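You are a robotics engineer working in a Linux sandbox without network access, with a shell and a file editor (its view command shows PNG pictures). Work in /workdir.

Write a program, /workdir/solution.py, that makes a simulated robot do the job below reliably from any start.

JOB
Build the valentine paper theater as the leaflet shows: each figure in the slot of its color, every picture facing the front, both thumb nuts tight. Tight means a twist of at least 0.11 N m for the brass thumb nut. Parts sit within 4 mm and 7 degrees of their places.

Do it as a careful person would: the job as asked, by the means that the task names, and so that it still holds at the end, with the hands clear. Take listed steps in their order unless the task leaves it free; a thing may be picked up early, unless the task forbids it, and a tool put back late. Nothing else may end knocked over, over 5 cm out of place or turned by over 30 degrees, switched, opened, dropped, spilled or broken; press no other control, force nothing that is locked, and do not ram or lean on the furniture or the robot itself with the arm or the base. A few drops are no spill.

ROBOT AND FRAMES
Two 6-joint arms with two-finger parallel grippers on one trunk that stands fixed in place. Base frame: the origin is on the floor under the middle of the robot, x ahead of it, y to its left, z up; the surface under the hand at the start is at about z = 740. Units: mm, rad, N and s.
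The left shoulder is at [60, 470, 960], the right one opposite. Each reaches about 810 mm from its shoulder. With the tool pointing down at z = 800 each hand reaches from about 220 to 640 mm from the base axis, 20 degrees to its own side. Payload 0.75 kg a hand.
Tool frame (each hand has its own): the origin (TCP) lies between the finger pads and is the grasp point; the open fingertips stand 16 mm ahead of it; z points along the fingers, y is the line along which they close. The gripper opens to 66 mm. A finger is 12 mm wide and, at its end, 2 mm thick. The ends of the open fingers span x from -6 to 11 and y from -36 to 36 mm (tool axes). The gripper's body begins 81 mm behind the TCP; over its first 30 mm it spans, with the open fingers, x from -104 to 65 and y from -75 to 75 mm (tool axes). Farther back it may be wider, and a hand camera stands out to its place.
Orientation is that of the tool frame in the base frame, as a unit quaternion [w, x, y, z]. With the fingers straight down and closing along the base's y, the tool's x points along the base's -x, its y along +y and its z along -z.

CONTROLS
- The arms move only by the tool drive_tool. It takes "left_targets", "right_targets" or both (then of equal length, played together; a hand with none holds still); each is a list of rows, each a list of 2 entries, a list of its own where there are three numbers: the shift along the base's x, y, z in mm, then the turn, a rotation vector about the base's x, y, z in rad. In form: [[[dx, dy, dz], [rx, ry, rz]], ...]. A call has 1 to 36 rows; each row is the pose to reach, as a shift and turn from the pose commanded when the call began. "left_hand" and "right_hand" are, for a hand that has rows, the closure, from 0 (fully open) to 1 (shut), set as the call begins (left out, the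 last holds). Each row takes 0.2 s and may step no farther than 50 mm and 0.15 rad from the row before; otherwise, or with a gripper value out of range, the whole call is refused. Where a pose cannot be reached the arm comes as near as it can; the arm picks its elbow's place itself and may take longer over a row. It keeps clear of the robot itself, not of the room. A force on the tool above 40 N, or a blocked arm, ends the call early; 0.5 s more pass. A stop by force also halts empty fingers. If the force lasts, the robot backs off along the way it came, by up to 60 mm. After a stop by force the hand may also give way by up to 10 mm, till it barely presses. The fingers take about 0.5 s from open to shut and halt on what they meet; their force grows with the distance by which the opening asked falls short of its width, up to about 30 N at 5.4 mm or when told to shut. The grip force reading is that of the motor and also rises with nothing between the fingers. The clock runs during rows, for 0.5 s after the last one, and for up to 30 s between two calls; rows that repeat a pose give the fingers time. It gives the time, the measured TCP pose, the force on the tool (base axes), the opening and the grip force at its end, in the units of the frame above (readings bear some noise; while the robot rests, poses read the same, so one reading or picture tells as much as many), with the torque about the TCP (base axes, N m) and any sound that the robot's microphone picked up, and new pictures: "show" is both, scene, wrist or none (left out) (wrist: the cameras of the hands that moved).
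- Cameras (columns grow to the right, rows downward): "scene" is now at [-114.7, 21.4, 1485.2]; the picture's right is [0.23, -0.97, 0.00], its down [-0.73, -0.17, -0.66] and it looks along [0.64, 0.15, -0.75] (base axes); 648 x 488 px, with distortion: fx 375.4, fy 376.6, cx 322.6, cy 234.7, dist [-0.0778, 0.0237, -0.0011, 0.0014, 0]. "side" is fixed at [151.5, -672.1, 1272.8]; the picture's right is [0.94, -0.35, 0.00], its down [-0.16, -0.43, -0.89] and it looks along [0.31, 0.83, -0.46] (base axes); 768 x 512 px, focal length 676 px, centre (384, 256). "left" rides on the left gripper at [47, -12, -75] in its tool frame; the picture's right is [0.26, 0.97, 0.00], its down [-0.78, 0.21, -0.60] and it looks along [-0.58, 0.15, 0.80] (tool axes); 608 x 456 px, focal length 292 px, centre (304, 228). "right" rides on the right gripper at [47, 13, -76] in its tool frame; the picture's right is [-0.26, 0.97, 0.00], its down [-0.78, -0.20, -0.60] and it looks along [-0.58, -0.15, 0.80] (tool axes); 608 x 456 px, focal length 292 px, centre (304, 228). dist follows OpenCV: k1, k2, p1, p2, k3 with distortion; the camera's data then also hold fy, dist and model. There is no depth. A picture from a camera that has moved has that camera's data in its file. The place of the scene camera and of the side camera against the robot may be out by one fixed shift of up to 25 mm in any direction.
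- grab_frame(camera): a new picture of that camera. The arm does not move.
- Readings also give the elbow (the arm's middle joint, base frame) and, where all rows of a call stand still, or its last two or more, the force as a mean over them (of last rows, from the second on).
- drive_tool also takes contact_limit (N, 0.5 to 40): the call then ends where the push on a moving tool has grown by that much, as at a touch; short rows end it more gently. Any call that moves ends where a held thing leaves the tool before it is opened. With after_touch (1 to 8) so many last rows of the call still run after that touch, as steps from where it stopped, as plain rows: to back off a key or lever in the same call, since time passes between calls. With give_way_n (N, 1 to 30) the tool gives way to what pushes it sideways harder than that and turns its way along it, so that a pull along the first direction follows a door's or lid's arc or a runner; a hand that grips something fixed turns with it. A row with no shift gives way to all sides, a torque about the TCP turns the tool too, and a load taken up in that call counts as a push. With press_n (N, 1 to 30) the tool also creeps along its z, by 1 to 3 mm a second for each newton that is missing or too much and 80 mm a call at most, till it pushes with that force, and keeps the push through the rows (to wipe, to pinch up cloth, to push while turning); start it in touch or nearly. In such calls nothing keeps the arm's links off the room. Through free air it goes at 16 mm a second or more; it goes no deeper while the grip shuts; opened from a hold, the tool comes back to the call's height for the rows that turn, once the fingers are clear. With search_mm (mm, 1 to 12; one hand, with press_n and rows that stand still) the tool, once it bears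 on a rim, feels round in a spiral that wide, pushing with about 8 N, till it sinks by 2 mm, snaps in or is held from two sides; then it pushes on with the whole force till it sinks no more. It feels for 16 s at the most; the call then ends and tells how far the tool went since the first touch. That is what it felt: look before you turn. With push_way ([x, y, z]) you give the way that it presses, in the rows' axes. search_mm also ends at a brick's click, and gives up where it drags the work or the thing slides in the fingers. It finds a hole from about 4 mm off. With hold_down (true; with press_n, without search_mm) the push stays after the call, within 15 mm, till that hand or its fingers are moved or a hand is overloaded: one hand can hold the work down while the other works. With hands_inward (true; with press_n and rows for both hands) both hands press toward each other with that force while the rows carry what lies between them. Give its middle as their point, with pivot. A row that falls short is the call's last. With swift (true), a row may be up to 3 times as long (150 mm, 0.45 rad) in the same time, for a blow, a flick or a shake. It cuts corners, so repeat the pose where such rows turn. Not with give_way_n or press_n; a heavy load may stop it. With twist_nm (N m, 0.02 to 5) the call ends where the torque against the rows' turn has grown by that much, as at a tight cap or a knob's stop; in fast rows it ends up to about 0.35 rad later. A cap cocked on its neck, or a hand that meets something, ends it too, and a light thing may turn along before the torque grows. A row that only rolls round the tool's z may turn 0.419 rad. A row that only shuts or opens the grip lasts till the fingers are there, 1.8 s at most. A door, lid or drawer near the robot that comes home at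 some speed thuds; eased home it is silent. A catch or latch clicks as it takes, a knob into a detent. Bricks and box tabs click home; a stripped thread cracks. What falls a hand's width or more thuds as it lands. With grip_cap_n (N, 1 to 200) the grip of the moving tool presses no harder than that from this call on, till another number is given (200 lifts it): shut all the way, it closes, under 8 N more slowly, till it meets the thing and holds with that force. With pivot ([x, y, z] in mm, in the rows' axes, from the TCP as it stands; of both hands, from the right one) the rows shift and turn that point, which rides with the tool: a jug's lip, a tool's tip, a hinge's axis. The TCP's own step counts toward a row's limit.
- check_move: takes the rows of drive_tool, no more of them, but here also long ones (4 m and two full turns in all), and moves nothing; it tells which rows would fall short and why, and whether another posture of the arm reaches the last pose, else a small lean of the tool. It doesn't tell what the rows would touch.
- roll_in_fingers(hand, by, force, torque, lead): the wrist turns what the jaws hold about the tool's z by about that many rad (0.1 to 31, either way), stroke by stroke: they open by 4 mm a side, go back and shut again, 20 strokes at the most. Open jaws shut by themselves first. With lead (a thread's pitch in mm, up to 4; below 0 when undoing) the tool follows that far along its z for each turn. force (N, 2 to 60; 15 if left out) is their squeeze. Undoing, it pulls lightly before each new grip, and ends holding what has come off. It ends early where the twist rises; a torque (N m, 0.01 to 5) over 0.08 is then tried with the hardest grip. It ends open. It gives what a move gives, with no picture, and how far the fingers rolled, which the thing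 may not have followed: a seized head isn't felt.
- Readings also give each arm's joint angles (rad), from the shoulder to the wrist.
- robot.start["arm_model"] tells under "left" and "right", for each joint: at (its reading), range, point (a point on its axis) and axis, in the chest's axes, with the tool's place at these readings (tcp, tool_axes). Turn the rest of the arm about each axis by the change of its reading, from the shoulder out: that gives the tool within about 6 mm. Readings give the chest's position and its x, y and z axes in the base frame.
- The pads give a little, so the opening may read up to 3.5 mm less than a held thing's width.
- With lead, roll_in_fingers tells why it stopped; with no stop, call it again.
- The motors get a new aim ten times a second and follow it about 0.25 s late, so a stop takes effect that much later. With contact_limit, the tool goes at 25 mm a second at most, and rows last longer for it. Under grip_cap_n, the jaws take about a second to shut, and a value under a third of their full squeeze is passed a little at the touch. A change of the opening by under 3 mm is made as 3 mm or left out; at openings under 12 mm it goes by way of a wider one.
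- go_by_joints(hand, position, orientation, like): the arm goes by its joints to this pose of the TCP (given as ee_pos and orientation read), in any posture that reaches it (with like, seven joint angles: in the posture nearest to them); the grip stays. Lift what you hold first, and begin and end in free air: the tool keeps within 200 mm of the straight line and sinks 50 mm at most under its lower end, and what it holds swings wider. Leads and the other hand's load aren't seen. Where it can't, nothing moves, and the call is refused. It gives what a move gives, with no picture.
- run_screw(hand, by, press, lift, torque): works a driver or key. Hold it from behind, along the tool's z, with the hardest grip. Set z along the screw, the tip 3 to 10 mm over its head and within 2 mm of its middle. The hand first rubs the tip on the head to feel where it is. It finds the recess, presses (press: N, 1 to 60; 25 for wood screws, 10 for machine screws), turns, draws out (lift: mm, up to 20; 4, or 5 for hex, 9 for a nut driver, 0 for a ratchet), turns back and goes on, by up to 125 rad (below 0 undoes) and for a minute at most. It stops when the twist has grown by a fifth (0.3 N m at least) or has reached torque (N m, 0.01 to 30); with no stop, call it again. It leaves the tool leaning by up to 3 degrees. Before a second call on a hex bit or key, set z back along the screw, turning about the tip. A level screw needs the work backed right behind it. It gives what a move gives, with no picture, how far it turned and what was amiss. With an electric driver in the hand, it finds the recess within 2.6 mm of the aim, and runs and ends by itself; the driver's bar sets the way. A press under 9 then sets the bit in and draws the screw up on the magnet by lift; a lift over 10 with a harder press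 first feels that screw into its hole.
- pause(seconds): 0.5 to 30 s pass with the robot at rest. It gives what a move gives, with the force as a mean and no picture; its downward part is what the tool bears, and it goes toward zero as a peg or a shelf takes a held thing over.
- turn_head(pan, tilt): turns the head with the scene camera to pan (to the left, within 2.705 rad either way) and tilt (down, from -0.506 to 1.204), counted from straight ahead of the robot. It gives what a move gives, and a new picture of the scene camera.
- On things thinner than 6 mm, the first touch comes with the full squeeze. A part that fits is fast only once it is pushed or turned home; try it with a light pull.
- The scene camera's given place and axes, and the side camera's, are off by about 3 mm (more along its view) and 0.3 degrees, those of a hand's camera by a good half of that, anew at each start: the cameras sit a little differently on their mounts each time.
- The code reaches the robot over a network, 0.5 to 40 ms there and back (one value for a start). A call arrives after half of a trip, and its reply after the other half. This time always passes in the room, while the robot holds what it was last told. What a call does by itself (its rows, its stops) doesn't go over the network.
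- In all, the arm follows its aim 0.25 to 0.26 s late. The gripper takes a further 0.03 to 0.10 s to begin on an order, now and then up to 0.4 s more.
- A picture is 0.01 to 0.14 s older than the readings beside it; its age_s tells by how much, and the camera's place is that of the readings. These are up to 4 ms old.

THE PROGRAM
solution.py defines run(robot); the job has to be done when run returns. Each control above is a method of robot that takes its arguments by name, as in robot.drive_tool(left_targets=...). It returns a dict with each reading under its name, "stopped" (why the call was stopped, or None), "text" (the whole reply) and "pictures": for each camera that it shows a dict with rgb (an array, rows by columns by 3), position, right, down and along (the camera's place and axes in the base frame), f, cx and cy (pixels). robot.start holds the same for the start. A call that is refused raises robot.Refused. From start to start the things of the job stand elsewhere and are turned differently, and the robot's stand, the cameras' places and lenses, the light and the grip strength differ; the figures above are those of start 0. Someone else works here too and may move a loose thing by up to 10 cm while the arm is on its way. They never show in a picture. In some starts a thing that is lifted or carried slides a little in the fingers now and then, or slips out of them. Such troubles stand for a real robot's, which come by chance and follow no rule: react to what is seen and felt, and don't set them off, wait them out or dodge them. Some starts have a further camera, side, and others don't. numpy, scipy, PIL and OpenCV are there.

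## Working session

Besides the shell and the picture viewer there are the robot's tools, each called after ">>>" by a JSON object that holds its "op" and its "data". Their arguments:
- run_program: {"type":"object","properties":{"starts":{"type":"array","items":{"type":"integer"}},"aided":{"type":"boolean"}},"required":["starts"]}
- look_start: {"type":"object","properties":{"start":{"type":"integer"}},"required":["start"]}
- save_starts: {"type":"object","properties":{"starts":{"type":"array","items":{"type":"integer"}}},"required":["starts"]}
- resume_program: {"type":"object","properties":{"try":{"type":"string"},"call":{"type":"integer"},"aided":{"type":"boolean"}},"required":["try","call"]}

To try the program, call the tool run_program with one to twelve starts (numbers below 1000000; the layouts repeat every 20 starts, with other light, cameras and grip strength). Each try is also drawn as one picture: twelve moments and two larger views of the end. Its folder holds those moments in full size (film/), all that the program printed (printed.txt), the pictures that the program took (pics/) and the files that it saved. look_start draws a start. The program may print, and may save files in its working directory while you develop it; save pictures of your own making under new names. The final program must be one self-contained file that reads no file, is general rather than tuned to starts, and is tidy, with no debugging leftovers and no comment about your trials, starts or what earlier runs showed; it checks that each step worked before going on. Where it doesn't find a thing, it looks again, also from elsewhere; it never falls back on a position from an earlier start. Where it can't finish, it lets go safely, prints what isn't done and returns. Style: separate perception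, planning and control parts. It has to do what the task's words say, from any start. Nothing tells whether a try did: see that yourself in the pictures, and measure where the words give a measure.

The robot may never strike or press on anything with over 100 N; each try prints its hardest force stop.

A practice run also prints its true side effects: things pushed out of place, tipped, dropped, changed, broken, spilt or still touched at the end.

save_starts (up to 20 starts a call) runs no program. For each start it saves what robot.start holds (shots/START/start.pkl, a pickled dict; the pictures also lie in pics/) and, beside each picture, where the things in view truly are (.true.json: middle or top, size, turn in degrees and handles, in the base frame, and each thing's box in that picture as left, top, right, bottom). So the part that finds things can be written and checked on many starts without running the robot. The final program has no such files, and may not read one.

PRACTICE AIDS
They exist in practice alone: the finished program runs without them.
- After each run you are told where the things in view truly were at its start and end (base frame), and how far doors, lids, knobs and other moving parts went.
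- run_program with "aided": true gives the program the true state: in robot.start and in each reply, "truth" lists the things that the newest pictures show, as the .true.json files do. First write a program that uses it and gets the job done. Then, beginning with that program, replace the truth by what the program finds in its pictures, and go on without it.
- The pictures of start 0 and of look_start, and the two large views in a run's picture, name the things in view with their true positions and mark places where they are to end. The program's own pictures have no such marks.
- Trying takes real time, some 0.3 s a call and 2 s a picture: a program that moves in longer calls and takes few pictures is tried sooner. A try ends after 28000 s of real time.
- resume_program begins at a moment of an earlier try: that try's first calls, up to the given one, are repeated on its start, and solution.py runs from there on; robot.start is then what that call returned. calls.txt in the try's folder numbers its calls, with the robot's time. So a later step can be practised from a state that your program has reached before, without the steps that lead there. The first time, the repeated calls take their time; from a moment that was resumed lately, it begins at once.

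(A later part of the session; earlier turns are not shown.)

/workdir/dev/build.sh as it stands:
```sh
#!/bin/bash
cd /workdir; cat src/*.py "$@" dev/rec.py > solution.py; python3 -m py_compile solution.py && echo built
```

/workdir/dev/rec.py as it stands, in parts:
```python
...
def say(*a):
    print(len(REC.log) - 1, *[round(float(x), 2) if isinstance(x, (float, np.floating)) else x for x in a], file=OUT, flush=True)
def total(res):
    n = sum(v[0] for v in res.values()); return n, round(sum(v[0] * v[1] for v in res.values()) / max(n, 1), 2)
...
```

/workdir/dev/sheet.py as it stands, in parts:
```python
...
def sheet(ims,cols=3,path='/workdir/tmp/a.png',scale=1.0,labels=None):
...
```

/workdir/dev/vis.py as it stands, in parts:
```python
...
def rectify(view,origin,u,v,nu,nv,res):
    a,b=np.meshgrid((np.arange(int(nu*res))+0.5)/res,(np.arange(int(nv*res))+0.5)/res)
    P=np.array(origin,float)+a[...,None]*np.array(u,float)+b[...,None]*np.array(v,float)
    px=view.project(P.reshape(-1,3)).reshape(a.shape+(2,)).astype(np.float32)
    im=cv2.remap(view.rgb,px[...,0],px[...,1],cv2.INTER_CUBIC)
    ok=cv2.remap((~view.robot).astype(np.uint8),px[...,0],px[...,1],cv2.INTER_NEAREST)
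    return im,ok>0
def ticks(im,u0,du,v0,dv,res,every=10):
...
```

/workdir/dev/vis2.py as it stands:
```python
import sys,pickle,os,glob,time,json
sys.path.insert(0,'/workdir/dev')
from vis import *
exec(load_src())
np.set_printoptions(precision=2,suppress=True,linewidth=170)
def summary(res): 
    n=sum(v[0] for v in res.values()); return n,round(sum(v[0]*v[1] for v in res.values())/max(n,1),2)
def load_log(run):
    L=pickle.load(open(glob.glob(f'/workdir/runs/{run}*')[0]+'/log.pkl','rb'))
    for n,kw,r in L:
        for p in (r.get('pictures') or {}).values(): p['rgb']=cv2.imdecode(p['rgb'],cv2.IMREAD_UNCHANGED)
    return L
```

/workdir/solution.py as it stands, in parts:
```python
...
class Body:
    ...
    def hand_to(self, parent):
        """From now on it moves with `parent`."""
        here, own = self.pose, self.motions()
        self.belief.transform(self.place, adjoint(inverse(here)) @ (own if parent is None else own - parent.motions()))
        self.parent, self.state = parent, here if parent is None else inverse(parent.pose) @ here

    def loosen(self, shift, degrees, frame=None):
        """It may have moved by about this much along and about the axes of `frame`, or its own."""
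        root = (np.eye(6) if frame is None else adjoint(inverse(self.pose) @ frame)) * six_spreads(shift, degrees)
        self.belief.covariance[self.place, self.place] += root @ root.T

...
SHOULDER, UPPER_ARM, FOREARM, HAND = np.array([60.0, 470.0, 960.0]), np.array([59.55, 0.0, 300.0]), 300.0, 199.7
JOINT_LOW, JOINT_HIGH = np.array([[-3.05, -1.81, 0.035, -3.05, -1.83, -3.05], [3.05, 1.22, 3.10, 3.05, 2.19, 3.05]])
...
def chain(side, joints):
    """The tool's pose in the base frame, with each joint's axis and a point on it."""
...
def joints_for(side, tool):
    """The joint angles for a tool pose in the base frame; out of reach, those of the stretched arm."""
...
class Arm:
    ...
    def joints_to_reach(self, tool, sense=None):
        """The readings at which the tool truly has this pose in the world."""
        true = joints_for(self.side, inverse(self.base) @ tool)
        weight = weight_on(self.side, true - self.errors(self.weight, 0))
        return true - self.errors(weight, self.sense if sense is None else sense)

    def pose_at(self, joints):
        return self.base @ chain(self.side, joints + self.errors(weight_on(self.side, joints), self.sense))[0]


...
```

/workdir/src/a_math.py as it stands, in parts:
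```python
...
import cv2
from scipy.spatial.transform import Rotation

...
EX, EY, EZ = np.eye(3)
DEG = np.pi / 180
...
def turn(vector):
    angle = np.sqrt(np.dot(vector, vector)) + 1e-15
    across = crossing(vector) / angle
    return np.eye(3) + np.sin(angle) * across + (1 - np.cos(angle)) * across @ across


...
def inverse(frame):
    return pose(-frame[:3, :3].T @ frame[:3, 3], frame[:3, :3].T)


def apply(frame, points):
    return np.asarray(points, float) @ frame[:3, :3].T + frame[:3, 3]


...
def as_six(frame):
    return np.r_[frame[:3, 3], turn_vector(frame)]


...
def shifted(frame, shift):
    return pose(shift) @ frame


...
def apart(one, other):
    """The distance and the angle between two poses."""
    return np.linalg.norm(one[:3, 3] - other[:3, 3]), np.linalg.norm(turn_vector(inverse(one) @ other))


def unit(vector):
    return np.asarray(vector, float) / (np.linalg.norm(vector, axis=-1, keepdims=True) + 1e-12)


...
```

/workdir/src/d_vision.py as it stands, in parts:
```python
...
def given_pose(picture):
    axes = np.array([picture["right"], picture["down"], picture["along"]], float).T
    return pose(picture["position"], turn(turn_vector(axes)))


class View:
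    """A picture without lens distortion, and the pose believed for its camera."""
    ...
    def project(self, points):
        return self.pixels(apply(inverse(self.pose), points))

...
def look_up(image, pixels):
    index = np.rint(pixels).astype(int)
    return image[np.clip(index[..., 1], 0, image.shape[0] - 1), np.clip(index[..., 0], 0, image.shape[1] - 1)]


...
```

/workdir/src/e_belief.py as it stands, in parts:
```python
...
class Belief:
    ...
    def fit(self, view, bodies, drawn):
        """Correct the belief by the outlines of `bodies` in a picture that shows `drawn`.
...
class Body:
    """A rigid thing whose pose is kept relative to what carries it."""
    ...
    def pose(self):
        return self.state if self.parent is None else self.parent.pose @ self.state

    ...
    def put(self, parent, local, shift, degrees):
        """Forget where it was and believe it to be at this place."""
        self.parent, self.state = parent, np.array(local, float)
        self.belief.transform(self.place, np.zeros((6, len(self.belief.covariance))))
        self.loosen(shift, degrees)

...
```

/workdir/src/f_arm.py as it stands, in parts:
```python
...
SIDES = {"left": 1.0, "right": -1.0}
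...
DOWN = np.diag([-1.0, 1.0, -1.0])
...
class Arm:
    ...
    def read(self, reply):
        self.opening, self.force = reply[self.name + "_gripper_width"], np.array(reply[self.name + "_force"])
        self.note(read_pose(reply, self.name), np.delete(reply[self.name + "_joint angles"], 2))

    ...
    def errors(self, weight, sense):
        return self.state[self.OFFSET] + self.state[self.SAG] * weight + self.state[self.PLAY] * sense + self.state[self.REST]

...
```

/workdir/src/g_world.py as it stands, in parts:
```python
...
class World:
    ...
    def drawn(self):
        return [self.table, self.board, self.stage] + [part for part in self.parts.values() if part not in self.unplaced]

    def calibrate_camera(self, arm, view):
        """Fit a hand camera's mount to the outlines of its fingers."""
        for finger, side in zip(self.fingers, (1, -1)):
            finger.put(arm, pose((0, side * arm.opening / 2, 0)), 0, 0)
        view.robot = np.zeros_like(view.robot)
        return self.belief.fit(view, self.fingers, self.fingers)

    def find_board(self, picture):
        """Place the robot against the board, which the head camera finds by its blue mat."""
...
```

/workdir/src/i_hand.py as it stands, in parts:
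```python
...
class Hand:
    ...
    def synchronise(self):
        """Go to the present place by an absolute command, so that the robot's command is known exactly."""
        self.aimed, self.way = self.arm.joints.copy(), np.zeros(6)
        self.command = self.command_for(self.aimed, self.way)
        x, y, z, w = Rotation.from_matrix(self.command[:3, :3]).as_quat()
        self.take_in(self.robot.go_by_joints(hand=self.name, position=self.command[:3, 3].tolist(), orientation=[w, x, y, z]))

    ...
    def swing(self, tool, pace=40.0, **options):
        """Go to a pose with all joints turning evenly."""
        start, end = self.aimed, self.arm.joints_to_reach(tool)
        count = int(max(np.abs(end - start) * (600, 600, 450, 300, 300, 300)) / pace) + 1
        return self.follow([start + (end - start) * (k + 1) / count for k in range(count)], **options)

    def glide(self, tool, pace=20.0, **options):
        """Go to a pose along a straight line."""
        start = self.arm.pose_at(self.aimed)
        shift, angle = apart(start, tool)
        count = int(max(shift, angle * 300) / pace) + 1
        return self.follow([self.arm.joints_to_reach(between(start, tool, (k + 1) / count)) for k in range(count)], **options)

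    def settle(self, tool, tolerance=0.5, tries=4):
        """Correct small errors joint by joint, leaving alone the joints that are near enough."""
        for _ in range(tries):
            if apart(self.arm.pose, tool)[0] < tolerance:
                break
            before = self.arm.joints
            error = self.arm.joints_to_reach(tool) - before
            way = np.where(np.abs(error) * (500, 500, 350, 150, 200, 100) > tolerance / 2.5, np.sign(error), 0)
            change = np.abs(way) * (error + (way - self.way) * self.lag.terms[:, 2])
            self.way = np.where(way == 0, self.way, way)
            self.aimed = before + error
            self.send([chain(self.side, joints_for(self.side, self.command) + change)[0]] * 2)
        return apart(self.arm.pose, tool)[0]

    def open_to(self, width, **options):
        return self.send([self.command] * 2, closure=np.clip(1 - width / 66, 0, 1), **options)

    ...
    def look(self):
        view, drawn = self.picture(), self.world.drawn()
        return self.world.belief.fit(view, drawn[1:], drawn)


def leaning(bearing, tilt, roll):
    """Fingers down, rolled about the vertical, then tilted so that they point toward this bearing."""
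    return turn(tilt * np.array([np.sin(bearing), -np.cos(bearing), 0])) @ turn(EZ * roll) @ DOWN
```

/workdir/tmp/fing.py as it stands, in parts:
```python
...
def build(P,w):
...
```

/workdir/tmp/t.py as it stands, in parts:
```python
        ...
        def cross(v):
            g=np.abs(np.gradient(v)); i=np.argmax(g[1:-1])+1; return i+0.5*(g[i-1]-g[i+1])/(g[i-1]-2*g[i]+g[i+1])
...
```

>>> {"op": "run_program", "data": {"starts": [8], "aided": true}}

```text
start 8: the program ran to its end; ended at 65 s after 69 calls; force stops 0; side effects: none; picture: runs/008_start8/film.png
truly, at the start (base frame, mm): grooved side wall middle [535.0, 121.0, 826.0], turned -90.0 degrees; grooved side wall middle [535.0, -175.0, 826.0], turned 90.0 degrees; blue sky flat middle [590.0, -299.0, 810.0], turned -90.0 degrees; green garden flat middle [492.0, 245.0, 810.0], turned -90.0 degrees; pink hearts flat middle [490.0, -299.0, 810.0], turned -90.0 degrees; red curtain flat middle [590.0, 245.0, 810.0], turned -90.0 degrees; bear figure middle [390.0, -337.0, 790.0], turned -90.0 degrees; puppy figure middle [390.0, 282.0, 792.0], turned -90.0 degrees; lamb figure middle [355.0, 208.0, 786.0], turned -90.0 degrees; mail box figure middle [355.0, -262.0, 781.0], turned -90.0 degrees; yellow flower bush middle [390.0, -182.0, 768.0], turned -90.0 degrees; theater roof middle [360.0, -27.0, 766.0], turned -90.0 degrees; heart crest middle [390.0, 128.0, 783.0], turned -90.0 degrees; brass thumb nut middle [330.0, 108.0, 754.0], turned -90.0 degrees; brass thumb nut middle [330.0, -162.0, 754.0], turned -90.0 degrees; blue project board middle [460.0, -27.0, 752.0], turned -90.0 degrees
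truly, at the end (base frame, mm): grooved side wall middle [535.0, 121.0, 826.0], turned -90.0 degrees; grooved side wall middle [535.0, -175.0, 826.0], turned 90.0 degrees; blue sky flat middle [590.0, -299.0, 810.0], turned -90.0 degrees; green garden flat middle [492.0, 245.0, 810.0], turned -90.0 degrees; pink hearts flat middle [490.0, -299.0, 810.0], turned -90.0 degrees; red curtain flat middle [590.0, 245.0, 810.0], turned -90.0 degrees; bear figure middle [390.0, -337.0, 790.0], turned -90.0 degrees; puppy figure middle [390.0, 282.0, 792.0], turned -90.0 degrees; lamb figure middle [355.0, 208.0, 786.0], turned -90.0 degrees; mail box figure middle [355.0, -262.0, 781.0], turned -90.0 degrees; yellow flower bush middle [390.0, -182.0, 768.0], turned -90.0 degrees; theater roof middle [360.0, -27.0, 766.0], turned -90.0 degrees; heart crest middle [390.0, 128.0, 783.0], turned -90.0 degrees; brass thumb nut middle [330.0, 108.0, 754.0], turned -90.0 degrees; brass thumb nut middle [330.0, -162.0, 754.0], turned -90.0 degrees; blue project board middle [460.0, -27.0, 752.0], turned -90.0 degrees
```

```bash
cd /workdir; cat runs/008_start8/out.txt | sed 's/cmd \(.......\).\{35\}/cmd \1/' | cut -c1-150
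```

```text
6 [ 0.69  0.49  1.32  0.67  0.92 -1.19]
7 D cmd   30.0 | q   29.3   36.2   -8.2   20.2   27.2   27.5 | lag   -0.7    6.2   21.8   -9.8   -2.8   -2.5 |  [ -2.24  -4.41 -12.48]
8 D cmd   30.0 | q   30.6   39.0  -11.2   19.0   28.2   29.8 | lag    0.6    9.0   18.8  -11.0   -1.8   -0.2 |  [ -2.44  -3.71 -13.18]
9 D cmd   30.0 | q   30.6   39.4  -12.2   18.7   28.7   30.3 | lag    0.6    9.4   17.8  -11.3   -1.3    0.3 |  [ -2.34  -3.61 -13.08]
10 D cmd   30.0 | q   30.8   39.6  -12.8   18.5   28.9   30.8 | lag    0.8    9.6   17.2  -11.5   -1.1    0.8 |  [ -2.34  -3.51 -12.98]
11 D cmd   31.0 | q   30.9   39.3  -12.3   18.5   28.7   30.7 | lag   -0.1    8.3   18.7  -12.5   -2.3   -0.3 |  [ -1.91  -4.07 -12.83]
12 D cmd   32.0 | q   29.8   40.5  -14.7   27.2   32.4   28.6 | lag   -2.2    8.5   17.3   -4.8    0.4   -3.4 |  [ -1.67  -3.93 -11.79]
13 D cmd   33.0 | q   29.2   42.3  -17.3   28.3   35.8   29.0 | lag   -3.8    9.3   15.7   -4.7    2.8   -4.0 |  [ -1.14  -4.39 -11.74]
14 D cmd   34.0 | q   29.4   42.5  -17.9   28.1   36.0   29.5 | lag   -4.6    8.5   16.1   -5.9    2.0   -4.5 |  [ -0.6   -4.84 -11.5 ]
15 D cmd   35.0 | q   32.3   42.5  -18.6   27.4   35.7   29.8 | lag   -2.7    7.5   16.4   -7.6    0.7   -5.2 |  [ -1.16  -4.3  -11.15]
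16 D cmd   36.0 | q   32.5   42.7  -19.0   27.3   35.8   30.0 | lag   -3.5    6.7   17.0   -8.7   -0.2   -6.0 |  [ -0.62  -4.76 -11.01]
17 D cmd   37.0 | q   34.5   46.0  -19.5   35.3   34.3   34.5 | lag   -2.5    9.0   17.5   -1.7   -2.7   -2.5 |  [ -1.18  -3.51 -11.66]
18 D cmd   38.0 | q   34.8   46.3  -20.5   35.0   34.6   35.2 | lag   -3.2    8.3   17.5   -3.0   -3.4   -2.8 |  [ -0.64  -3.87 -11.41]
19 D cmd   39.0 | q   35.0   46.7  -20.7   35.0   34.4   35.3 | lag   -4.0    7.7   18.3   -4.0   -4.6   -3.7 |  [ -0.1   -4.32 -11.37]
20 D cmd   40.0 | q   35.0   47.2  -21.6   34.8   34.7   35.6 | lag   -5.0    7.2   18.4   -5.2   -5.3   -4.4 |  [  0.54  -4.78 -11.22]
21 D cmd   41.0 | q   37.0   50.6  -25.6   35.5   39.5   42.3 | lag   -4.0    9.6   15.4   -5.5   -1.5    1.3 |  [ -0.12  -4.23 -11.68]
22 D cmd   42.0 | q   40.6   51.1  -28.3   32.0   42.5   49.1 | lag   -1.4    9.1   13.7  -10.0    0.5    7.1 |  [ -1.07  -3.68 -11.34]
23 D cmd   43.0 | q   41.0   51.5  -28.8   33.0   41.4   45.7 | lag   -2.0    8.5   14.2  -10.0   -1.6    2.7 |  [ -0.53  -3.83 -11.09]
24 D cmd   44.0 | q   41.0   57.6  -32.7   43.0   48.7   41.4 | lag   -3.0   13.6   11.3   -1.0    4.7   -2.6 |  [ -1.28  -3.19 -12.25]
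25 D cmd   45.0 | q   41.0   58.0  -33.7   42.7   49.2   41.9 | lag   -4.0   13.0   11.3   -2.3    4.2   -3.1 |  [ -0.64  -3.64 -12.  ]
26 D cmd   46.0 | q   42.0   57.5  -34.2   39.2   48.3   46.1 | lag   -4.0   11.5   11.8   -6.8    2.3    0.1 |  [ -0.09  -4.08 -11.76]
27 D cmd   47.0 | q   42.2   57.8  -34.6   39.1   48.3   46.3 | lag   -4.8   10.8   12.4   -7.9    1.3   -0.7 |  [  0.46  -4.53 -11.62]
28 D cmd   48.0 | q   42.3   59.5  -36.3   41.4   52.1   49.7 | lag   -5.7   11.5   11.7   -6.6    4.1    1.7 |  [  0.41  -4.78 -11.77]
29 D cmd   49.0 | q   44.5   59.2  -35.8   41.7   50.9   49.8 | lag   -4.5   10.2   13.2   -7.3    1.9    0.8 |  [  0.06  -4.53 -11.53]
30 D cmd   50.0 | q   48.5   59.8  -37.3   40.7   49.9   51.1 | lag   -1.5    9.8   12.7   -9.3   -0.1    1.1 |  [ -0.79  -3.47 -11.29]
31 D cmd   51.0 | q   49.3   59.7  -37.1   40.2   48.4   54.6 | lag   -1.7    8.7   13.9  -10.8   -2.6    3.6 |  [ -0.34  -3.72 -11.14]
32 D7 cmd   58.0 | q   51.8   69.6  -47.0   48.8   60.5   54.5 | lag   -6.2   11.6   11.0   -9.2    2.5   -3.5 |  [  1.25  -5.01 -11.75]
33 D7 cmd   65.0 | q   61.0   73.7  -49.7   58.7   61.3   61.9 | lag   -4.0    8.7   15.3   -6.3   -3.7   -3.1 |  [  0.47  -4.16 -11.16]
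34 D7 cmd   72.0 | q   66.6   83.9  -58.3   66.4   73.0   66.2 | lag   -5.4   11.9   13.7   -5.6    1.0   -5.8 |  [  0.54  -4.67 -12.49]
35 D7 cmd   79.0 | q   75.8   88.7  -61.9   73.1   75.6   74.5 | lag   -3.2    9.7   17.1   -5.9   -3.4   -4.5 |  [ -0.25  -4.13 -12.32]
36 D7 cmd   86.0 | q   78.3  100.3  -77.2   81.5   93.7   79.6 | lag   -7.7   14.3    8.8   -4.5    7.7   -6.4 |  [  1.2   -5.06 -12.16]
37 D7 cmd   93.0 | q   87.0  105.0  -81.1   89.5   94.4   87.8 | lag   -6.0   12.0   11.9   -3.5    1.4   -5.2 |  [  0.99  -4.34 -11.62]
38 D7 cmd  100.0 | q   93.0  112.8  -89.5   94.6  104.3   95.5 | lag   -7.0   12.8   10.5   -5.4    4.3   -4.5 |  [  1.32  -4.87 -11.88]
39 D7 cmd  107.0 | q  102.2  122.7 -104.8   97.6  117.7  108.8 | lag   -4.8   15.7    2.2   -9.4   10.7    1.8 |  [  0.68  -3.87 -11.25]
40 D7 cmd  114.0 | q  107.1  123.3 -101.7  108.3  113.1  107.4 | lag   -6.9    9.3   12.3   -5.7   -0.9   -6.6 |  [  2.09  -4.71 -10.43]
41 D7 cmd  121.0 | q  116.3  133.5 -114.6  109.1  127.8  115.3 | lag   -4.7   12.5    6.4  -11.9    6.8   -5.7 |  [  0.93  -4.41 -11.12]
42 D7 cmd  128.0 | q  121.5  140.0 -117.0  122.2  131.8  121.1 | lag   -6.5   12.0   11.0   -5.8    3.8   -6.9 |  [  1.3   -4.77 -11.61]
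43 J cmd    0.0 | q   -8.6   36.8    0.3    6.5    4.1    0.7 | lag   -8.6   36.8    0.3    6.5    4.1    0.7 |  [  2.67  -2.73 -20.76]
44 J cmd   30.0 | q   27.5   36.2   -6.1   27.1   25.7   22.7 | lag   -2.5    6.2   23.9   -2.9   -4.3   -7.3 |  [ -1.94  -4.51 -12.48]
45 J cmd   30.0 | q   27.8   37.0   -8.1   26.5   26.4   24.0 | lag   -2.2    7.0   21.9   -3.5   -3.6   -6.0 |  [ -1.84  -4.21 -12.28]
46 J cmd   30.0 | q   27.9   37.5   -9.0   26.3   26.7   24.3 | lag   -2.1    7.5   21.0   -3.7   -3.3   -5.7 |  [ -1.74  -4.11 -12.28]
47 J cmd   31.0 | q   28.7   37.2   -9.5   23.6   26.1   26.4 | lag   -2.3    6.2   21.5   -7.4   -4.9   -4.6 |  [ -1.21  -4.57 -12.03]
48 J cmd   32.0 | q   28.8   40.5  -15.2   24.4   32.4   30.7 | lag   -3.2    8.5   16.8   -7.6    0.4   -1.3 |  [ -0.97  -4.53 -11.89]
49 J cmd   33.0 | q   28.8   41.7  -17.5   23.4   34.4   33.6 | lag   -4.2    8.7   15.5   -9.6    1.4    0.6 |  [ -0.34  -4.99 -11.74]
50 J cmd   34.0 | q   31.6   41.1  -15.6   23.3   31.6   35.1 | lag   -2.4    7.1   18.4  -10.7   -2.4    1.1 |  [ -0.9   -4.64 -11.9 ]
51 J cmd   35.0 | q   31.8   42.1  -15.5   33.0   32.2   33.6 | lag   -3.2    7.1   19.5   -2.0   -2.8   -1.4 |  [ -1.16  -4.1  -11.35]
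52 J cmd   36.0 | q   32.1   43.1  -16.6   31.7   32.4   34.5 | lag   -3.9    7.1   19.4   -4.3   -3.6   -1.5 |  [ -0.52  -4.56 -11.51]
53 J cmd   37.0 | q   32.2   43.0  -16.3   32.9   31.9   33.9 | lag   -4.8    6.0   20.7   -4.1   -5.1   -3.1 |  [ -0.08  -4.91 -11.26]
54 J cmd   38.0 | q   34.1   45.2  -17.6   32.5   30.6   33.8 | lag   -3.9    7.2   20.4   -5.5   -7.4   -4.2 |  [  0.06  -4.57 -11.91]
55 J cmd   39.0 | q   35.0   45.3  -18.3   30.5   35.1   41.9 | lag   -4.0    6.3   20.7   -8.5   -3.9    2.9 |  [ -0.4   -5.22 -11.97]
56 J cmd   40.0 | q   37.8   47.0  -20.8   31.2   37.4   42.3 | lag   -2.2    7.0   19.2   -8.8   -2.6    2.3 |  [ -1.16  -4.48 -11.92]
57 J cmd   41.0 | q   39.2   47.9  -19.4   33.6   36.6   43.2 | lag   -1.8    6.9   21.6   -7.4   -4.4    2.2 |  [ -1.52  -4.43 -12.48]
58 J cmd   42.0 | q   38.0   51.5  -22.2   41.5   43.9   37.6 | lag   -4.0    9.5   19.8   -0.5    1.9   -4.4 |  [ -1.77  -4.58 -12.84]
59 J cmd   43.0 | q   38.0   52.0  -23.1   41.3   44.1   37.9 | lag   -5.0    9.0   19.9   -1.7    1.1   -5.1 |  [ -1.13  -5.03 -12.69]
60 J cmd   44.0 | q   38.7   52.5  -24.9   38.4   44.1   40.3 | lag   -5.3    8.5   19.1   -5.6    0.1   -3.7 |  [ -0.38  -5.39 -12.45]
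61 J7 cmd   51.0 | q   46.1   59.6  -30.7   48.9   52.1   43.7 | lag   -4.9    8.6   20.3   -2.1    1.1   -7.3 |  [ -1.14  -5.12 -12.64]
62 J7 cmd   58.0 | q   57.4   63.6  -36.1   47.3   51.6   59.0 | lag   -0.6    5.6   21.9  -10.7   -6.4    1.0 |  [ -1.45  -4.31 -12.15]
63 J7 cmd   65.0 | q   60.5   71.4  -41.2   59.8   57.4   54.5 | lag   -4.5    6.4   23.8   -5.2   -7.6  -10.5 |  [ -0.03  -5.26 -12.66]
64 J7 cmd   72.0 | q   66.2   79.2  -47.9   69.4   66.3   63.2 | lag   -5.8    7.2   24.1   -2.6   -5.7   -8.8 |  [  0.04  -5.57 -12.99]
65 J7 cmd   79.0 | q   75.7   85.9  -56.1   72.9   74.8   67.1 | lag   -3.3    6.9   22.9   -6.1   -4.2  -11.9 |  [ -0.95  -5.03 -12.82]
66 J7 cmd   86.0 | q   82.6   93.5  -67.0   81.9   83.6   80.3 | lag   -3.4    7.5   19.0   -4.1   -2.4   -5.7 |  [ -0.7   -4.36 -11.56]
67 J7 cmd   93.0 | q   88.4  101.1  -74.1   88.3   93.3   92.8 | lag   -4.6    8.1   18.9   -4.7    0.3   -0.2 |  [ -0.51  -5.04 -12.02]
68 J7 cmd  100.0 | q   95.1  107.5  -77.5   95.7   95.7   91.4 | lag   -4.9    7.5   22.5   -4.3   -4.3   -8.6 |  [ -0.08  -5.27 -12.78]
69 J7 cmd  107.0 | q  101.5  114.4  -82.9  104.6  102.2  101.9 | lag   -5.5    7.4   24.1   -2.4   -4.8   -5.1 |  [ -0.02  -5.47 -13.05]
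```

```bash
cd /workdir; cat >> dev/rec.py <<'EOF'
def boot(robot):
    w=World(robot.start); w.find_board(robot.start['pictures']['scene'])
    H={n:Hand(robot,w,n) for n in SIDES}
    for n,h in H.items():
        w.calibrate_camera(h.arm,View(robot.start['pictures'][n],h.arm.camera))
        w.belief.fit(View(robot.start['pictures'][n],h.arm.camera),w.drawn()[1:],w.drawn())
    for h in H.values(): h.synchronise(); h.swing(park(h))
    return w,H
def park(h): return h.world.trunk.pose@pose((260,h.side*330,1050),DOWN)
EOF
cat > dev/e7.py <<'EOF'
def experiment(robot):
    w,H=boot(robot); h=H['right']; a=h.arm; out=[]
    side=Body(w.belief,'side',None,pose()); p=robot.grab_frame(camera='side')['pictures']['side']; side.put(w.trunk,given_pose(p),13,0.3)
    say(total(w.belief.fit(View(p,side),w.drawn()[1:],w.drawn())))
    for T in (pose((-80,-150,980),leaning(0,0.4,0)),pose((-20,-100,960),leaning(np.pi/2,0.6,np.pi/2))): h.swing(T); say(total(h.look()))
    for k,roll in enumerate(range(-60,151,30)):
      h.swing(pose((-30,-150,950),leaning(0,0,roll*DEG))); say(total(h.look()))
      for o in (66,10):
        h.open_to(o); h.open_to(o)
        p=robot.grab_frame(camera='side')['pictures']['side']; out.append((len(robot.log)-1,roll,a.opening,a.pose,side.pose,a.base,a.joints+a.errors(a.weight,a.sense)))
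      h.open_to(66)
    pickle.dump(out,open('carve.pkl','wb'))
    h.swing(pose((-150,0,880),leaning(0,0.1,0))); h.look()
    h.swing(pose((-150,-60,860),leaning(1,0.5,1))); h.look()
EOF
dev/build.sh dev/e7.py
```

```text
built
```

>>> {"op": "run_program", "data": {"starts": [4], "aided": true}}

```text
start 4: the program ran to its end; ended at 87 s after 85 calls; force stops 0; side effects: none; picture: runs/009_start4/film.png
truly, at the start (base frame, mm): grooved side wall middle [535.0, 171.0, 826.0], turned -90.0 degrees; grooved side wall middle [535.0, -125.0, 826.0], turned 90.0 degrees; blue sky flat middle [590.0, -249.0, 810.0], turned -90.0 degrees; green garden flat middle [492.0, 295.0, 810.0], turned -90.0 degrees; pink hearts flat middle [490.0, -249.0, 810.0], turned -90.0 degrees; red curtain flat middle [590.0, 295.0, 810.0], turned -90.0 degrees; bear figure middle [390.0, -287.0, 790.0], turned -90.0 degrees; puppy figure middle [390.0, 332.0, 792.0], turned -90.0 degrees; lamb figure middle [355.0, 258.0, 786.0], turned -90.0 degrees; mail box figure middle [355.0, -212.0, 781.0], turned -90.0 degrees; yellow flower bush middle [390.0, -132.0, 768.0], turned -90.0 degrees; theater roof middle [289.0, 35.0, 756.0], turned 82.0 degrees; heart crest middle [390.0, 178.0, 783.0], turned -90.0 degrees; brass thumb nut middle [351.0, 184.0, 754.0], turned -56.0 degrees; brass thumb nut middle [334.0, -129.0, 754.0], turned -134.0 degrees; blue project board middle [460.0, 23.0, 752.0], turned -90.0 degrees
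truly, at the end (base frame, mm): grooved side wall middle [535.0, 171.0, 826.0], turned -90.0 degrees; grooved side wall middle [535.0, -125.0, 826.0], turned 90.0 degrees; blue sky flat middle [590.0, -249.0, 810.0], turned -90.0 degrees; green garden flat middle [492.0, 295.0, 810.0], turned -90.0 degrees; pink hearts flat middle [490.0, -249.0, 810.0], turned -90.0 degrees; red curtain flat middle [590.0, 295.0, 810.0], turned -90.0 degrees; bear figure middle [390.0, -287.0, 790.0], turned -90.0 degrees; puppy figure middle [390.0, 332.0, 792.0], turned -90.0 degrees; lamb figure middle [355.0, 258.0, 786.0], turned -90.0 degrees; mail box figure middle [355.0, -212.0, 781.0], turned -90.0 degrees; yellow flower bush middle [390.0, -132.0, 768.0], turned -90.0 degrees; theater roof middle [289.0, 35.0, 756.0], turned 82.0 degrees; heart crest middle [390.0, 178.0, 783.0], turned -90.0 degrees; brass thumb nut middle [351.0, 184.0, 754.0], turned -56.0 degrees; brass thumb nut middle [334.0, -129.0, 754.0], turned -134.0 degrees; blue project board middle [460.0, 23.0, 752.0], turned -90.0 degrees
```

```bash
cd /workdir; cat runs/009_start4/out.txt | tr '\n' ' '; cat > tmp/t8.py <<'EOF'
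exec(open('dev/vis2.py').read())
L=load_log('009_start4'); C=pickle.load(open('runs/009_start4/carve.pkl','rb'))
class Cam: pass
ims=[]
for i,roll,op,T,S,base,q in C:
    c=Cam(); c.pose=S; v=View(L[i][2]['pictures']['side'],c)
    d=inverse(T)[:3,:3]@(S[:3,3]-T[:3,3]); print(roll,op,np.degrees(np.arctan2(d[1],d[0])).round())
    if roll in(-30,0,60,90) and (op>30 or roll==90) or roll==0:
        ax=0 if abs(d[1])>abs(d[0]) else 1
        u=T[:3,ax]; im,_=rectify(v,apply(T,np.eye(3)[ax]*-130+[0,0,-240]),u,T[:3,2],260,270,1.8)
        im=(255*(im/255.)**0.55).astype(np.uint8)
        ims.append(ticks(im,-130,1,-240,1,1.8,20))
sheet(ims,3)
EOF
rm -f tmp/a.png; python3 tmp/t8.py | tr '\n' ';'
```

```text
5 (1439, 0.75) 7 (1633, 0.82) 9 (1372, 0.79) 11 (1382, 0.8) 20 (1788, 0.78) 29 (1665, 0.78) 38 (1698, 0.72) 47 (2449, 0.75) 56 (2197, 0.76) 65 (1544, 0.7) 74 (1614, 0.71) -60 66.0 -149.0;-60 10.2 -149.0;-30 66.0 -119.0;-30 9.5 -119.0;0 66.0 -89.0;0 10.5 -88.0;30 66.0 -59.0;30 9.9 -59.0;60 66.0 -29.0;60 9.9 -29.0;90 66.0 1.0;90 10.2 1.0;120 66.0 31.0;120 10.2 31.0;150 66.0 61.0;150 9.2 61.0;
```

View /workdir/tmp/a.png

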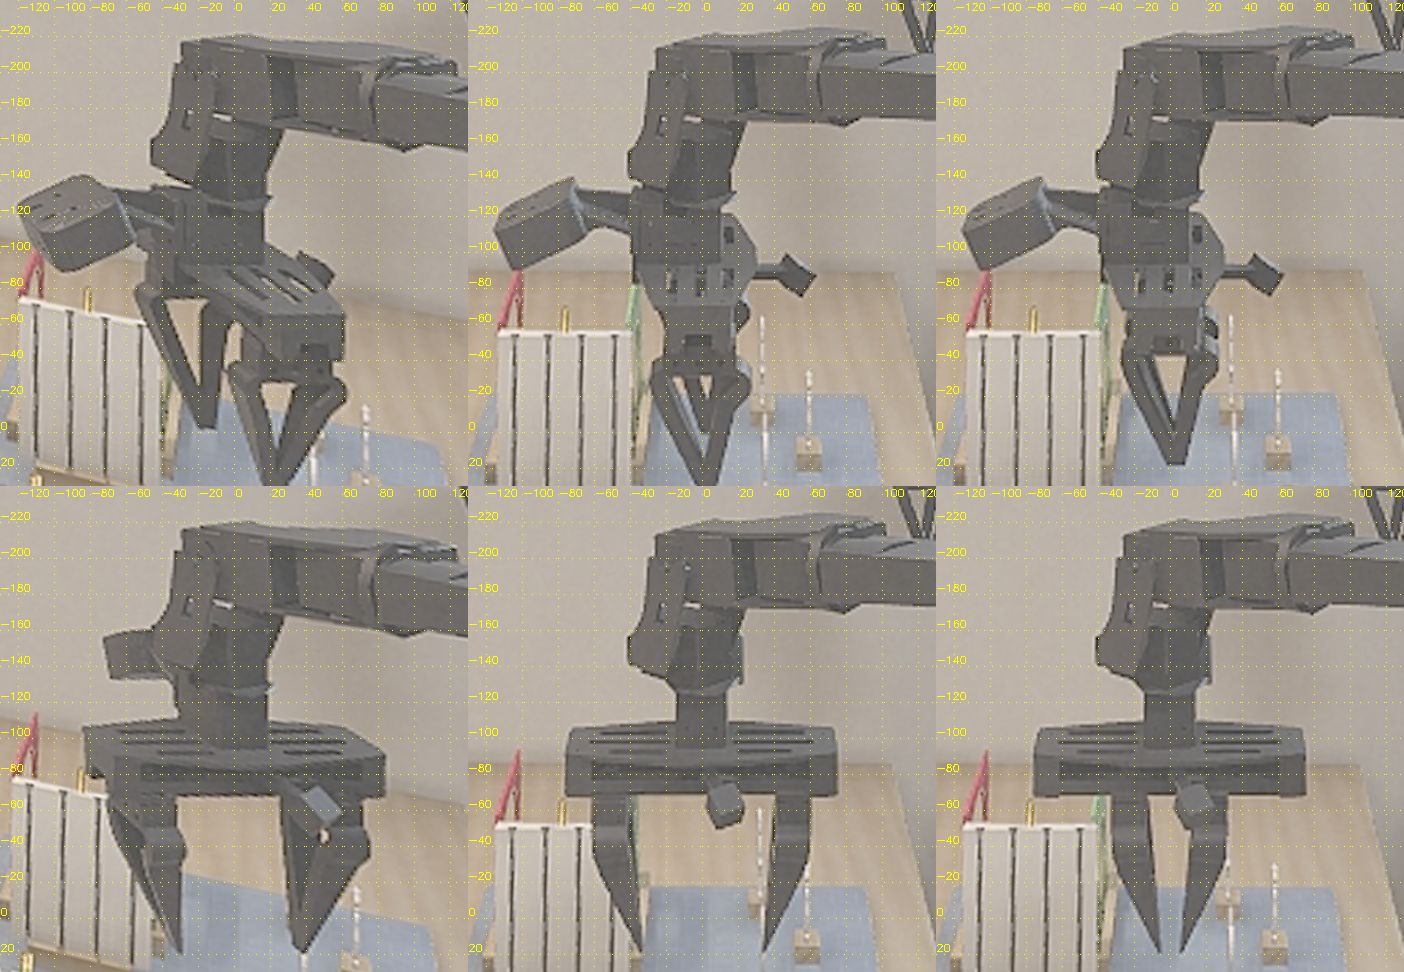

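```bash
cd /workdir; cat > tmp/t8.py <<'EOF'
exec(open('dev/vis2.py').read())
L=load_log('009_start4'); C=pickle.load(open('runs/009_start4/carve.pkl','rb'))
class Cam: pass
xs=np.arange(-130,80,1.); ys=np.arange(-90,91,1.); ims=[]
V=[]
for i,roll,op,T,S,base,q in C:
    if op>30: continue
    c=Cam(); c.pose=S; v=View(L[i][2]['pictures']['side'],c); g=cv2.GaussianBlur(v.rgb,(0,0),0.6).astype(float)
    m=((g.max(2)<85)&(g[...,0]-g[...,2]<14)).astype(np.uint8); m=cv2.morphologyEx(m,cv2.MORPH_CLOSE,np.ones((3,3),np.uint8)); V.append((v,m,T))
for z in list(range(15,-141,-10))+[-160,-180,-200]:
    X,Y=np.meshgrid(xs,ys); P=np.dstack([X,Y,np.full(X.shape,z)]); ok=np.ones(X.shape,bool)
    for v,m,T in V: ok&=look_up(m,v.project(apply(T,P)))>0
    ok=cv2.morphologyEx(ok.astype(np.uint8),cv2.MORPH_OPEN,np.ones((2,2),np.uint8))
    n,lab,st,_=cv2.connectedComponentsWithStats(ok)
    print(z,[(int(xs[s[0]]),int(xs[s[0]+s[2]-1]),int(ys[s[1]]),int(ys[s[1]+s[3]-1])) for s in st[1:] if s[4]>8])
    im=np.dstack([ok*200]*3).astype(np.uint8); ims.append(ticks(im,-130,1,-90,1,1,40))
sheet(ims,5,labels=list(range(15,-141,-10))+[-160,-180,-200])
# battens
w=World(L[0][2]); 
EOF
rm -f tmp/a.png; python3 tmp/t8.py
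```

```text
15 []
5 [(-5, 11, -12, -5), (-5, 11, 8, 13)]
-5 [(-9, 14, -16, -5), (-9, 15, 8, 19)]
-15 [(-14, 16, -22, -6), (-14, -2, 10, 23), (5, 17, 10, 23)]
-25 [(-18, 2, -27, -9), (6, 19, -24, -7), (-16, -6, 13, 26), (10, 18, 12, 26)]
-35 [(-21, -4, -28, -11), (9, 23, -27, -9), (4, 22, 13, 30), (-21, 4, 15, 32)]
-45 [(-24, -6, -30, -12), (13, 26, -29, -10), (-24, -8, 8, 32), (10, 26, 13, 32), (-3, 4, 15, 18)]
-55 [(-23, 25, -31, -11), (-23, 26, 5, 32)]
-65 [(-26, 26, -41, 42)]
-75 [(-29, 29, -71, 68), (48, 57, 10, 23), (41, 44, 29, 31), (-18, -9, 58, 75), (2, 11, 68, 73)]
-85 [(-36, 52, -75, 63), (-32, -12, 49, 57), (-17, -12, 71, 76)]
-95 [(-37, 39, -74, 61), (-22, -10, 63, 69)]
-105 [(-39, 26, -50, 50), (-109, -80, -25, 25)]
-115 [(-111, 21, -31, 23)]
-125 [(-92, 14, -32, 24), (-92, -82, 14, 20)]
-135 [(-43, 18, -41, 24), (-74, -61, -15, 0)]
-160 [(-33, 21, -29, 21)]
-180 [(-30, 47, -30, 42)]
-200 [(-28, 58, -26, 53)]
```

View /workdir/tmp/a.png

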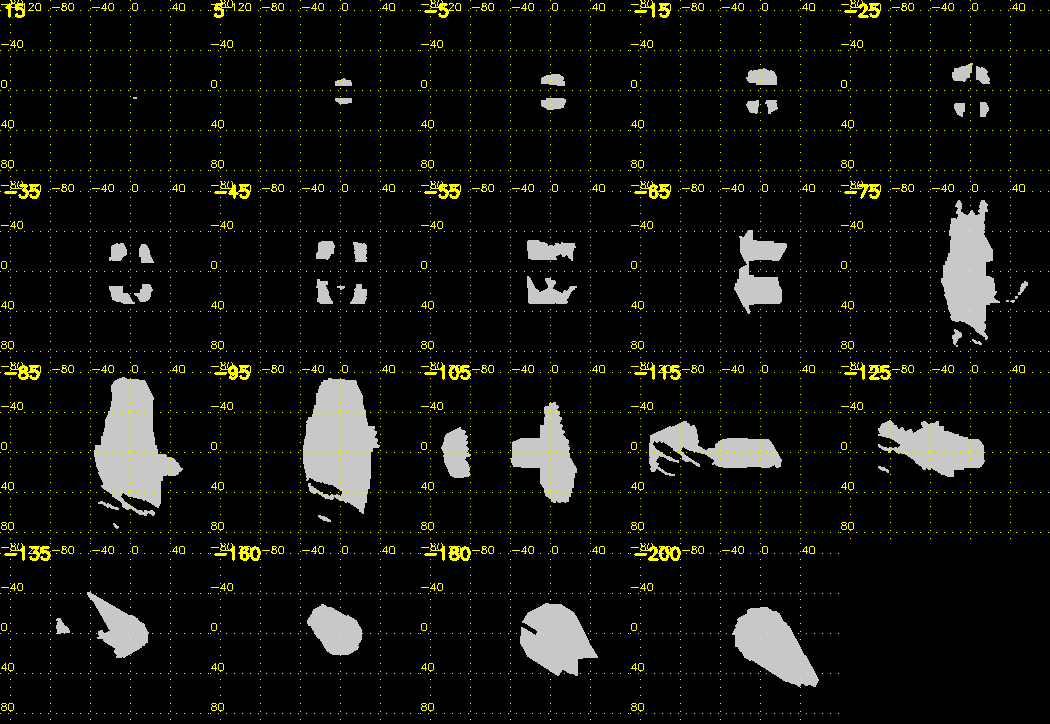

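```bash
cd /workdir
cat > src/h_plan.py <<'EOF'
# ============================================================================
# Planning: reach, room for the hand, and places to look from
# ============================================================================

REACH = 596.0


def skin(sections, spacing):
    """Points over a solid given by rectangular sections (z, least x, most x, least y, most y)."""
    points = []
    for first, second in zip(sections, sections[1:]):
        for z, x0, x1, y0, y1 in np.linspace(first, second, int(abs(first[0] - second[0]) / spacing) + 2):
            xs, ys = (np.linspace(low, high, int((high - low) / spacing) + 2) for low, high in ((x0, x1), (y0, y1)))
            lid = z in (sections[0][0], sections[-1][0])
            points += [(x, y, z) for x in xs for y in ys if lid or x in (x0, x1) or y in (y0, y1)]
    return np.unique(points, axis=0)


FINGER_SKIN = np.r_[skin([(16.7, -3, 8.6, 0, 2.2), (5, -6, 11, 0, 7.5), (-15, -14, 17, 2, 17)], 4),
                    skin([(-15, -14, 17, 2, 17), (-45, -24, 26, 5, 27), (-72, -26, 26, 5, 27)], 9)]
PALM_SKIN = np.r_[skin([(-72, -28, 26, -76, 76), (-100, -38, 32, -76, 76)], 11),
                  skin([(-90, -110, -70, -24, 24), (-137, -110, -70, -24, 24)], 16),
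                  skin([(-100, -43, 22, -24, 24), (-140, -43, 43, -43, 43), (-225, -36, 36, -36, 36)], 18)]
CAMERA_SKIN = skin([(-70, 30, 65, 0, 25), (-98, 30, 65, 0, 25)], 9)


def hand_points(arm, tool, opening):
    """Points over the hand and the forearm, in the world."""
    finger = FINGER_SKIN + EY * opening / 2
    points = apply(tool, np.r_[finger, finger * (1, -1, 1), PALM_SKIN, CAMERA_SKIN * (1, -arm.side, 1)])
    elbow, wrist = apply(arm.base, chain(arm.side, joints_for(arm.side, inverse(arm.base) @ tool))[2][2:4])
    across = unit(np.cross(wrist - elbow, EZ))
    around = 36 * np.array([across, -across, np.cross(across, unit(wrist - elbow)), -np.cross(across, unit(wrist - elbow))])
    return np.r_[points, (np.linspace(wrist, elbow, 12)[:, None] + around).reshape(-1, 3)]


def room(points, bodies, enough=60.0):
    """The least distance from the points to the bodies, up to what is enough."""
    least = enough
    for body in bodies:
        local = apply(inverse(body.pose), points)
        boxes = body.shape.boxes
        local = local[((local > boxes[:, 0].min(0) - least) & (local < boxes[:, 1].max(0) + least)).all(1)]
        if len(local):
            beyond = np.maximum(boxes[:, None, 0] - local, local - boxes[:, None, 1])
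            least = min(least, (np.linalg.norm(np.maximum(beyond, 0), axis=2) + np.minimum(beyond.max(2), 0)).min())
    return least


def gap(points, others):
    return cKDTree(others).query(points)[0].min()


def spare_reach(arm, tool):
    """How many mm the wrist could still go out; below zero where the arm cannot take the pose."""
    joints = arm.joints_to_reach(tool)
    if (joints < JOINT_LOW + 0.1).any() or (joints > JOINT_HIGH - 0.1).any() or joints[4] < 0.2:
        return -100.0
    wrist = apply(inverse(arm.base) @ tool, (0, 0, -HAND))
    off = arm.state[arm.OFFSET][2] * 300 * np.sin((joints[2] - 0.196) / 2)
    return REACH - np.linalg.norm(wrist - SHOULDER * (1, arm.side, 1)) - off


def leaning(bearing, tilt, roll):
    """Fingers down, rolled about the vertical, then tilted so that they point toward this bearing."""
    return turn(tilt * np.array([np.sin(bearing), -np.cos(bearing), 0])) @ turn(EZ * roll) @ DOWN


def looking_at(arm, target, bearing, tilt, distance):
    """The tool pose, leaning this way, from which its camera has the target straight ahead."""
    tool = pose(rotation=leaning(bearing, tilt, bearing))
    return shifted(tool, target - apply(tool @ arm.camera.state, (0, 0, distance)))


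EOF
sed -i 's/^from scipy.spatial.transform import Rotation/from scipy.spatial import cKDTree\nfrom scipy.spatial.transform import Rotation/' src/a_math.py
python3 - <<'EOF'
s=open('/workdir/src/i_hand.py').read()
s=s[:s.index('def leaning')]
a=s.index('    def settle'); b=s.index('    def open_to')
s=s[:a]+'''    def settle(self, tool, tolerance=1.0, tries=3):
        """Shift the aim by what is still missing."""
        for _ in range(tries):
            missing = tool[:3, 3] - self.arm.pose[:3, 3]
            if np.linalg.norm(missing) < tolerance:
                break
            self.glide(shifted(self.arm.pose_at(self.aimed), 0.7 * missing), free=False)
        return apart(self.arm.pose, tool)[0]

'''+s[b:]
open('/workdir/src/i_hand.py','w').write(s)
EOF
cat > dev/e8.py <<'EOF'
def observer(w,h,other,target,keep):
    best=None; a=h.arm; op=np.concatenate([hand_points(other.arm,T,10) for T in keep])
    for b in range(0,61,15):
        for t in (10,25,40):
            for d in (160,190,220,260):
                T=looking_at(a,target,-h.side*b*DEG,t*DEG,d)
                if spare_reach(a,T)<5: continue
                P=hand_points(a,T,66); r=room(P,w.drawn()); g=gap(P,op)
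                cam=(T@a.camera.state)[:3,3]; sight=gap(np.linspace(cam,target,30)[:-4],op)
                if r<15 or g<35 or sight<12: continue
                sc=-unit(cam-target)[0]/d
                if best is None or sc>best[0]: best=(sc,T,b,t,d,r,g)
    say('observer',best[2:]); return best[1]
def rel(part,slot): 
    d=as_six(inverse(slot)@part.pose); return np.r_[d[:3],d[3:]/DEG]
def experiment(robot):
    w,H=boot(robot); h=H['right']; o=H['left']; a=h.arm; part=w.parts['bear']
    R=leaning(np.pi/2,30*DEG,np.pi/2); grip=pose((0,0,45),R)@pose((-3,0,-8))
    G=part.pose@grip; h.swing(shifted(G,(0,0,170))); h.look(); h.glide(G@pose((0,0,-50)),closure=1-18/66); say(total(h.look()))
    G=part.pose@grip; say('room',room(hand_points(a,G,18),[b for b in w.drawn() if b is not part]))
    h.glide(G,pace=12); say('at',apart(a.pose,G)[0],h.settle(G)); h.look()
    r=h.open_to(0); r=h.open_to(0); say(a.opening,r['right_grip_force'],a.force); part.loosen(0.3,(0.5,2,1)); say(h.look()[part])
    part.hand_to(a); say('held',as_six(inverse(grip)),as_six(part.state))
    h.glide(shifted(a.pose,(0,0,30)),pace=8,free=False); part.loosen((0.5,0.5,0.5),(2,1,2),a.pose); say(h.look()[part],as_six(part.state),a.opening)
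    h.glide(shifted(a.pose,(0,0,130)))
    slot=lambda: w.stage.pose@pose((4,20,0))
    at=lambda x,y,z,r=0: slot()@pose((x,y,z),turn(EX*r*DEG))@inverse(part.state)
    h.swing(at(0,0,160)); h.glide(at(0,0,15))
    T=observer(w,o,h,apply(slot(),(0,0,15)),[at(0,0,z) for z in(-10,15)]); o.swing(shifted(T,(0,0,100))); o.look(); o.glide(T)
    def both(tag):
        part.loosen((0.3,0.1,0.3),(0.3,1,0.3),a.pose); w.stage.loosen((.3,.3,0),(0,0,.2)); r1=h.look(); r2=o.look()
        say(tag,rel(part,slot()),'F',a.force,'ag',np.round(r1[part],2),np.round(r2[part],2),'st',w.stage.pose[:2,3],'grip',as_six(inverse(part.state))[:3])
    both('above')
    for x,y in [(0,0),(0.5,0),(-0.5,0),(1,0),(-1,0),(1.5,0),(-1.5,0),(0,1),(0,-1),(0,2),(0,0),(0,0)]:
        h.glide(at(x,y,2),pace=5); h.settle(at(x,y,2),0.5); say('  hover',rel(part,slot()))
        h.glide(shifted(a.pose_at(h.aimed),(0,0,-4)),pace=2,free=False); say('  touch',rel(part,slot()))
        h.glide(shifted(a.pose_at(h.aimed),(0,0,-5)),pace=2,free=False); both('press')
        h.glide(shifted(a.pose_at(h.aimed),(0,0,20)),pace=5,free=False)
EOF
dev/build.sh dev/e8.py
```

```text
built
```

>>> {"op": "run_program", "data": {"starts": [18], "aided": true}}

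```text
start 18: the program ran to its end; ended at 144 s after 133 calls; force stops 0; side effects: th bear is still touched; picture: runs/010_start18/film.png
truly, at the start (base frame, mm): grooved side wall middle [485.0, 121.0, 826.0], turned -90.0 degrees; grooved side wall middle [485.0, -175.0, 826.0], turned 90.0 degrees; blue sky flat middle [540.0, -299.0, 810.0], turned -90.0 degrees; green garden flat middle [442.0, 245.0, 810.0], turned -90.0 degrees; pink hearts flat middle [440.0, -299.0, 810.0], turned -90.0 degrees; red curtain flat middle [540.0, 245.0, 810.0], turned -90.0 degrees; bear figure middle [340.0, -337.0, 790.0], turned -90.0 degrees; puppy figure middle [340.0, 282.0, 792.0], turned -90.0 degrees; lamb figure middle [305.0, 208.0, 786.0], turned -90.0 degrees; mail box figure middle [305.0, -262.0, 781.0], turned -90.0 degrees; yellow flower bush middle [340.0, -182.0, 768.0], turned -90.0 degrees; theater roof middle [310.0, -27.0, 766.0], turned -90.0 degrees; heart crest middle [340.0, 128.0, 783.0], turned -90.0 degrees; brass thumb nut middle [297.0, 117.0, 754.0], turned -108.0 degrees; brass thumb nut middle [277.0, -194.0, 754.0], turned 28.0 degrees; blue project board middle [410.0, -27.0, 752.0], turned -90.0 degrees
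truly, at the end (base frame, mm): grooved side wall middle [485.0, 121.0, 826.0], turned -90.0 degrees; grooved side wall middle [485.0, -175.0, 826.0], turned 90.0 degrees; blue sky flat middle [540.0, -299.0, 810.0], turned -90.0 degrees; green garden flat middle [442.0, 245.0, 810.0], turned -90.0 degrees; pink hearts flat middle [440.0, -299.0, 810.0], turned -90.0 degrees; red curtain flat middle [540.0, 245.0, 810.0], turned -90.0 degrees; bear figure middle [452.0, -15.0, 809.0], turned -90.0 degrees; puppy figure middle [340.0, 282.0, 792.0], turned -90.0 degrees; lamb figure middle [305.0, 208.0, 786.0], turned -90.0 degrees; mail box figure middle [305.0, -262.0, 781.0], turned -90.0 degrees; yellow flower bush middle [340.0, -182.0, 768.0], turned -90.0 degrees; theater roof middle [310.0, -27.0, 766.0], turned -90.0 degrees; heart crest middle [340.0, 128.0, 783.0], turned -90.0 degrees; brass thumb nut middle [297.0, 117.0, 754.0], turned -108.0 degrees; brass thumb nut middle [277.0, -194.0, 754.0], turned 28.0 degrees; theater stage middle [448.0, -33.0, 756.0], turned -90.0 degrees
```

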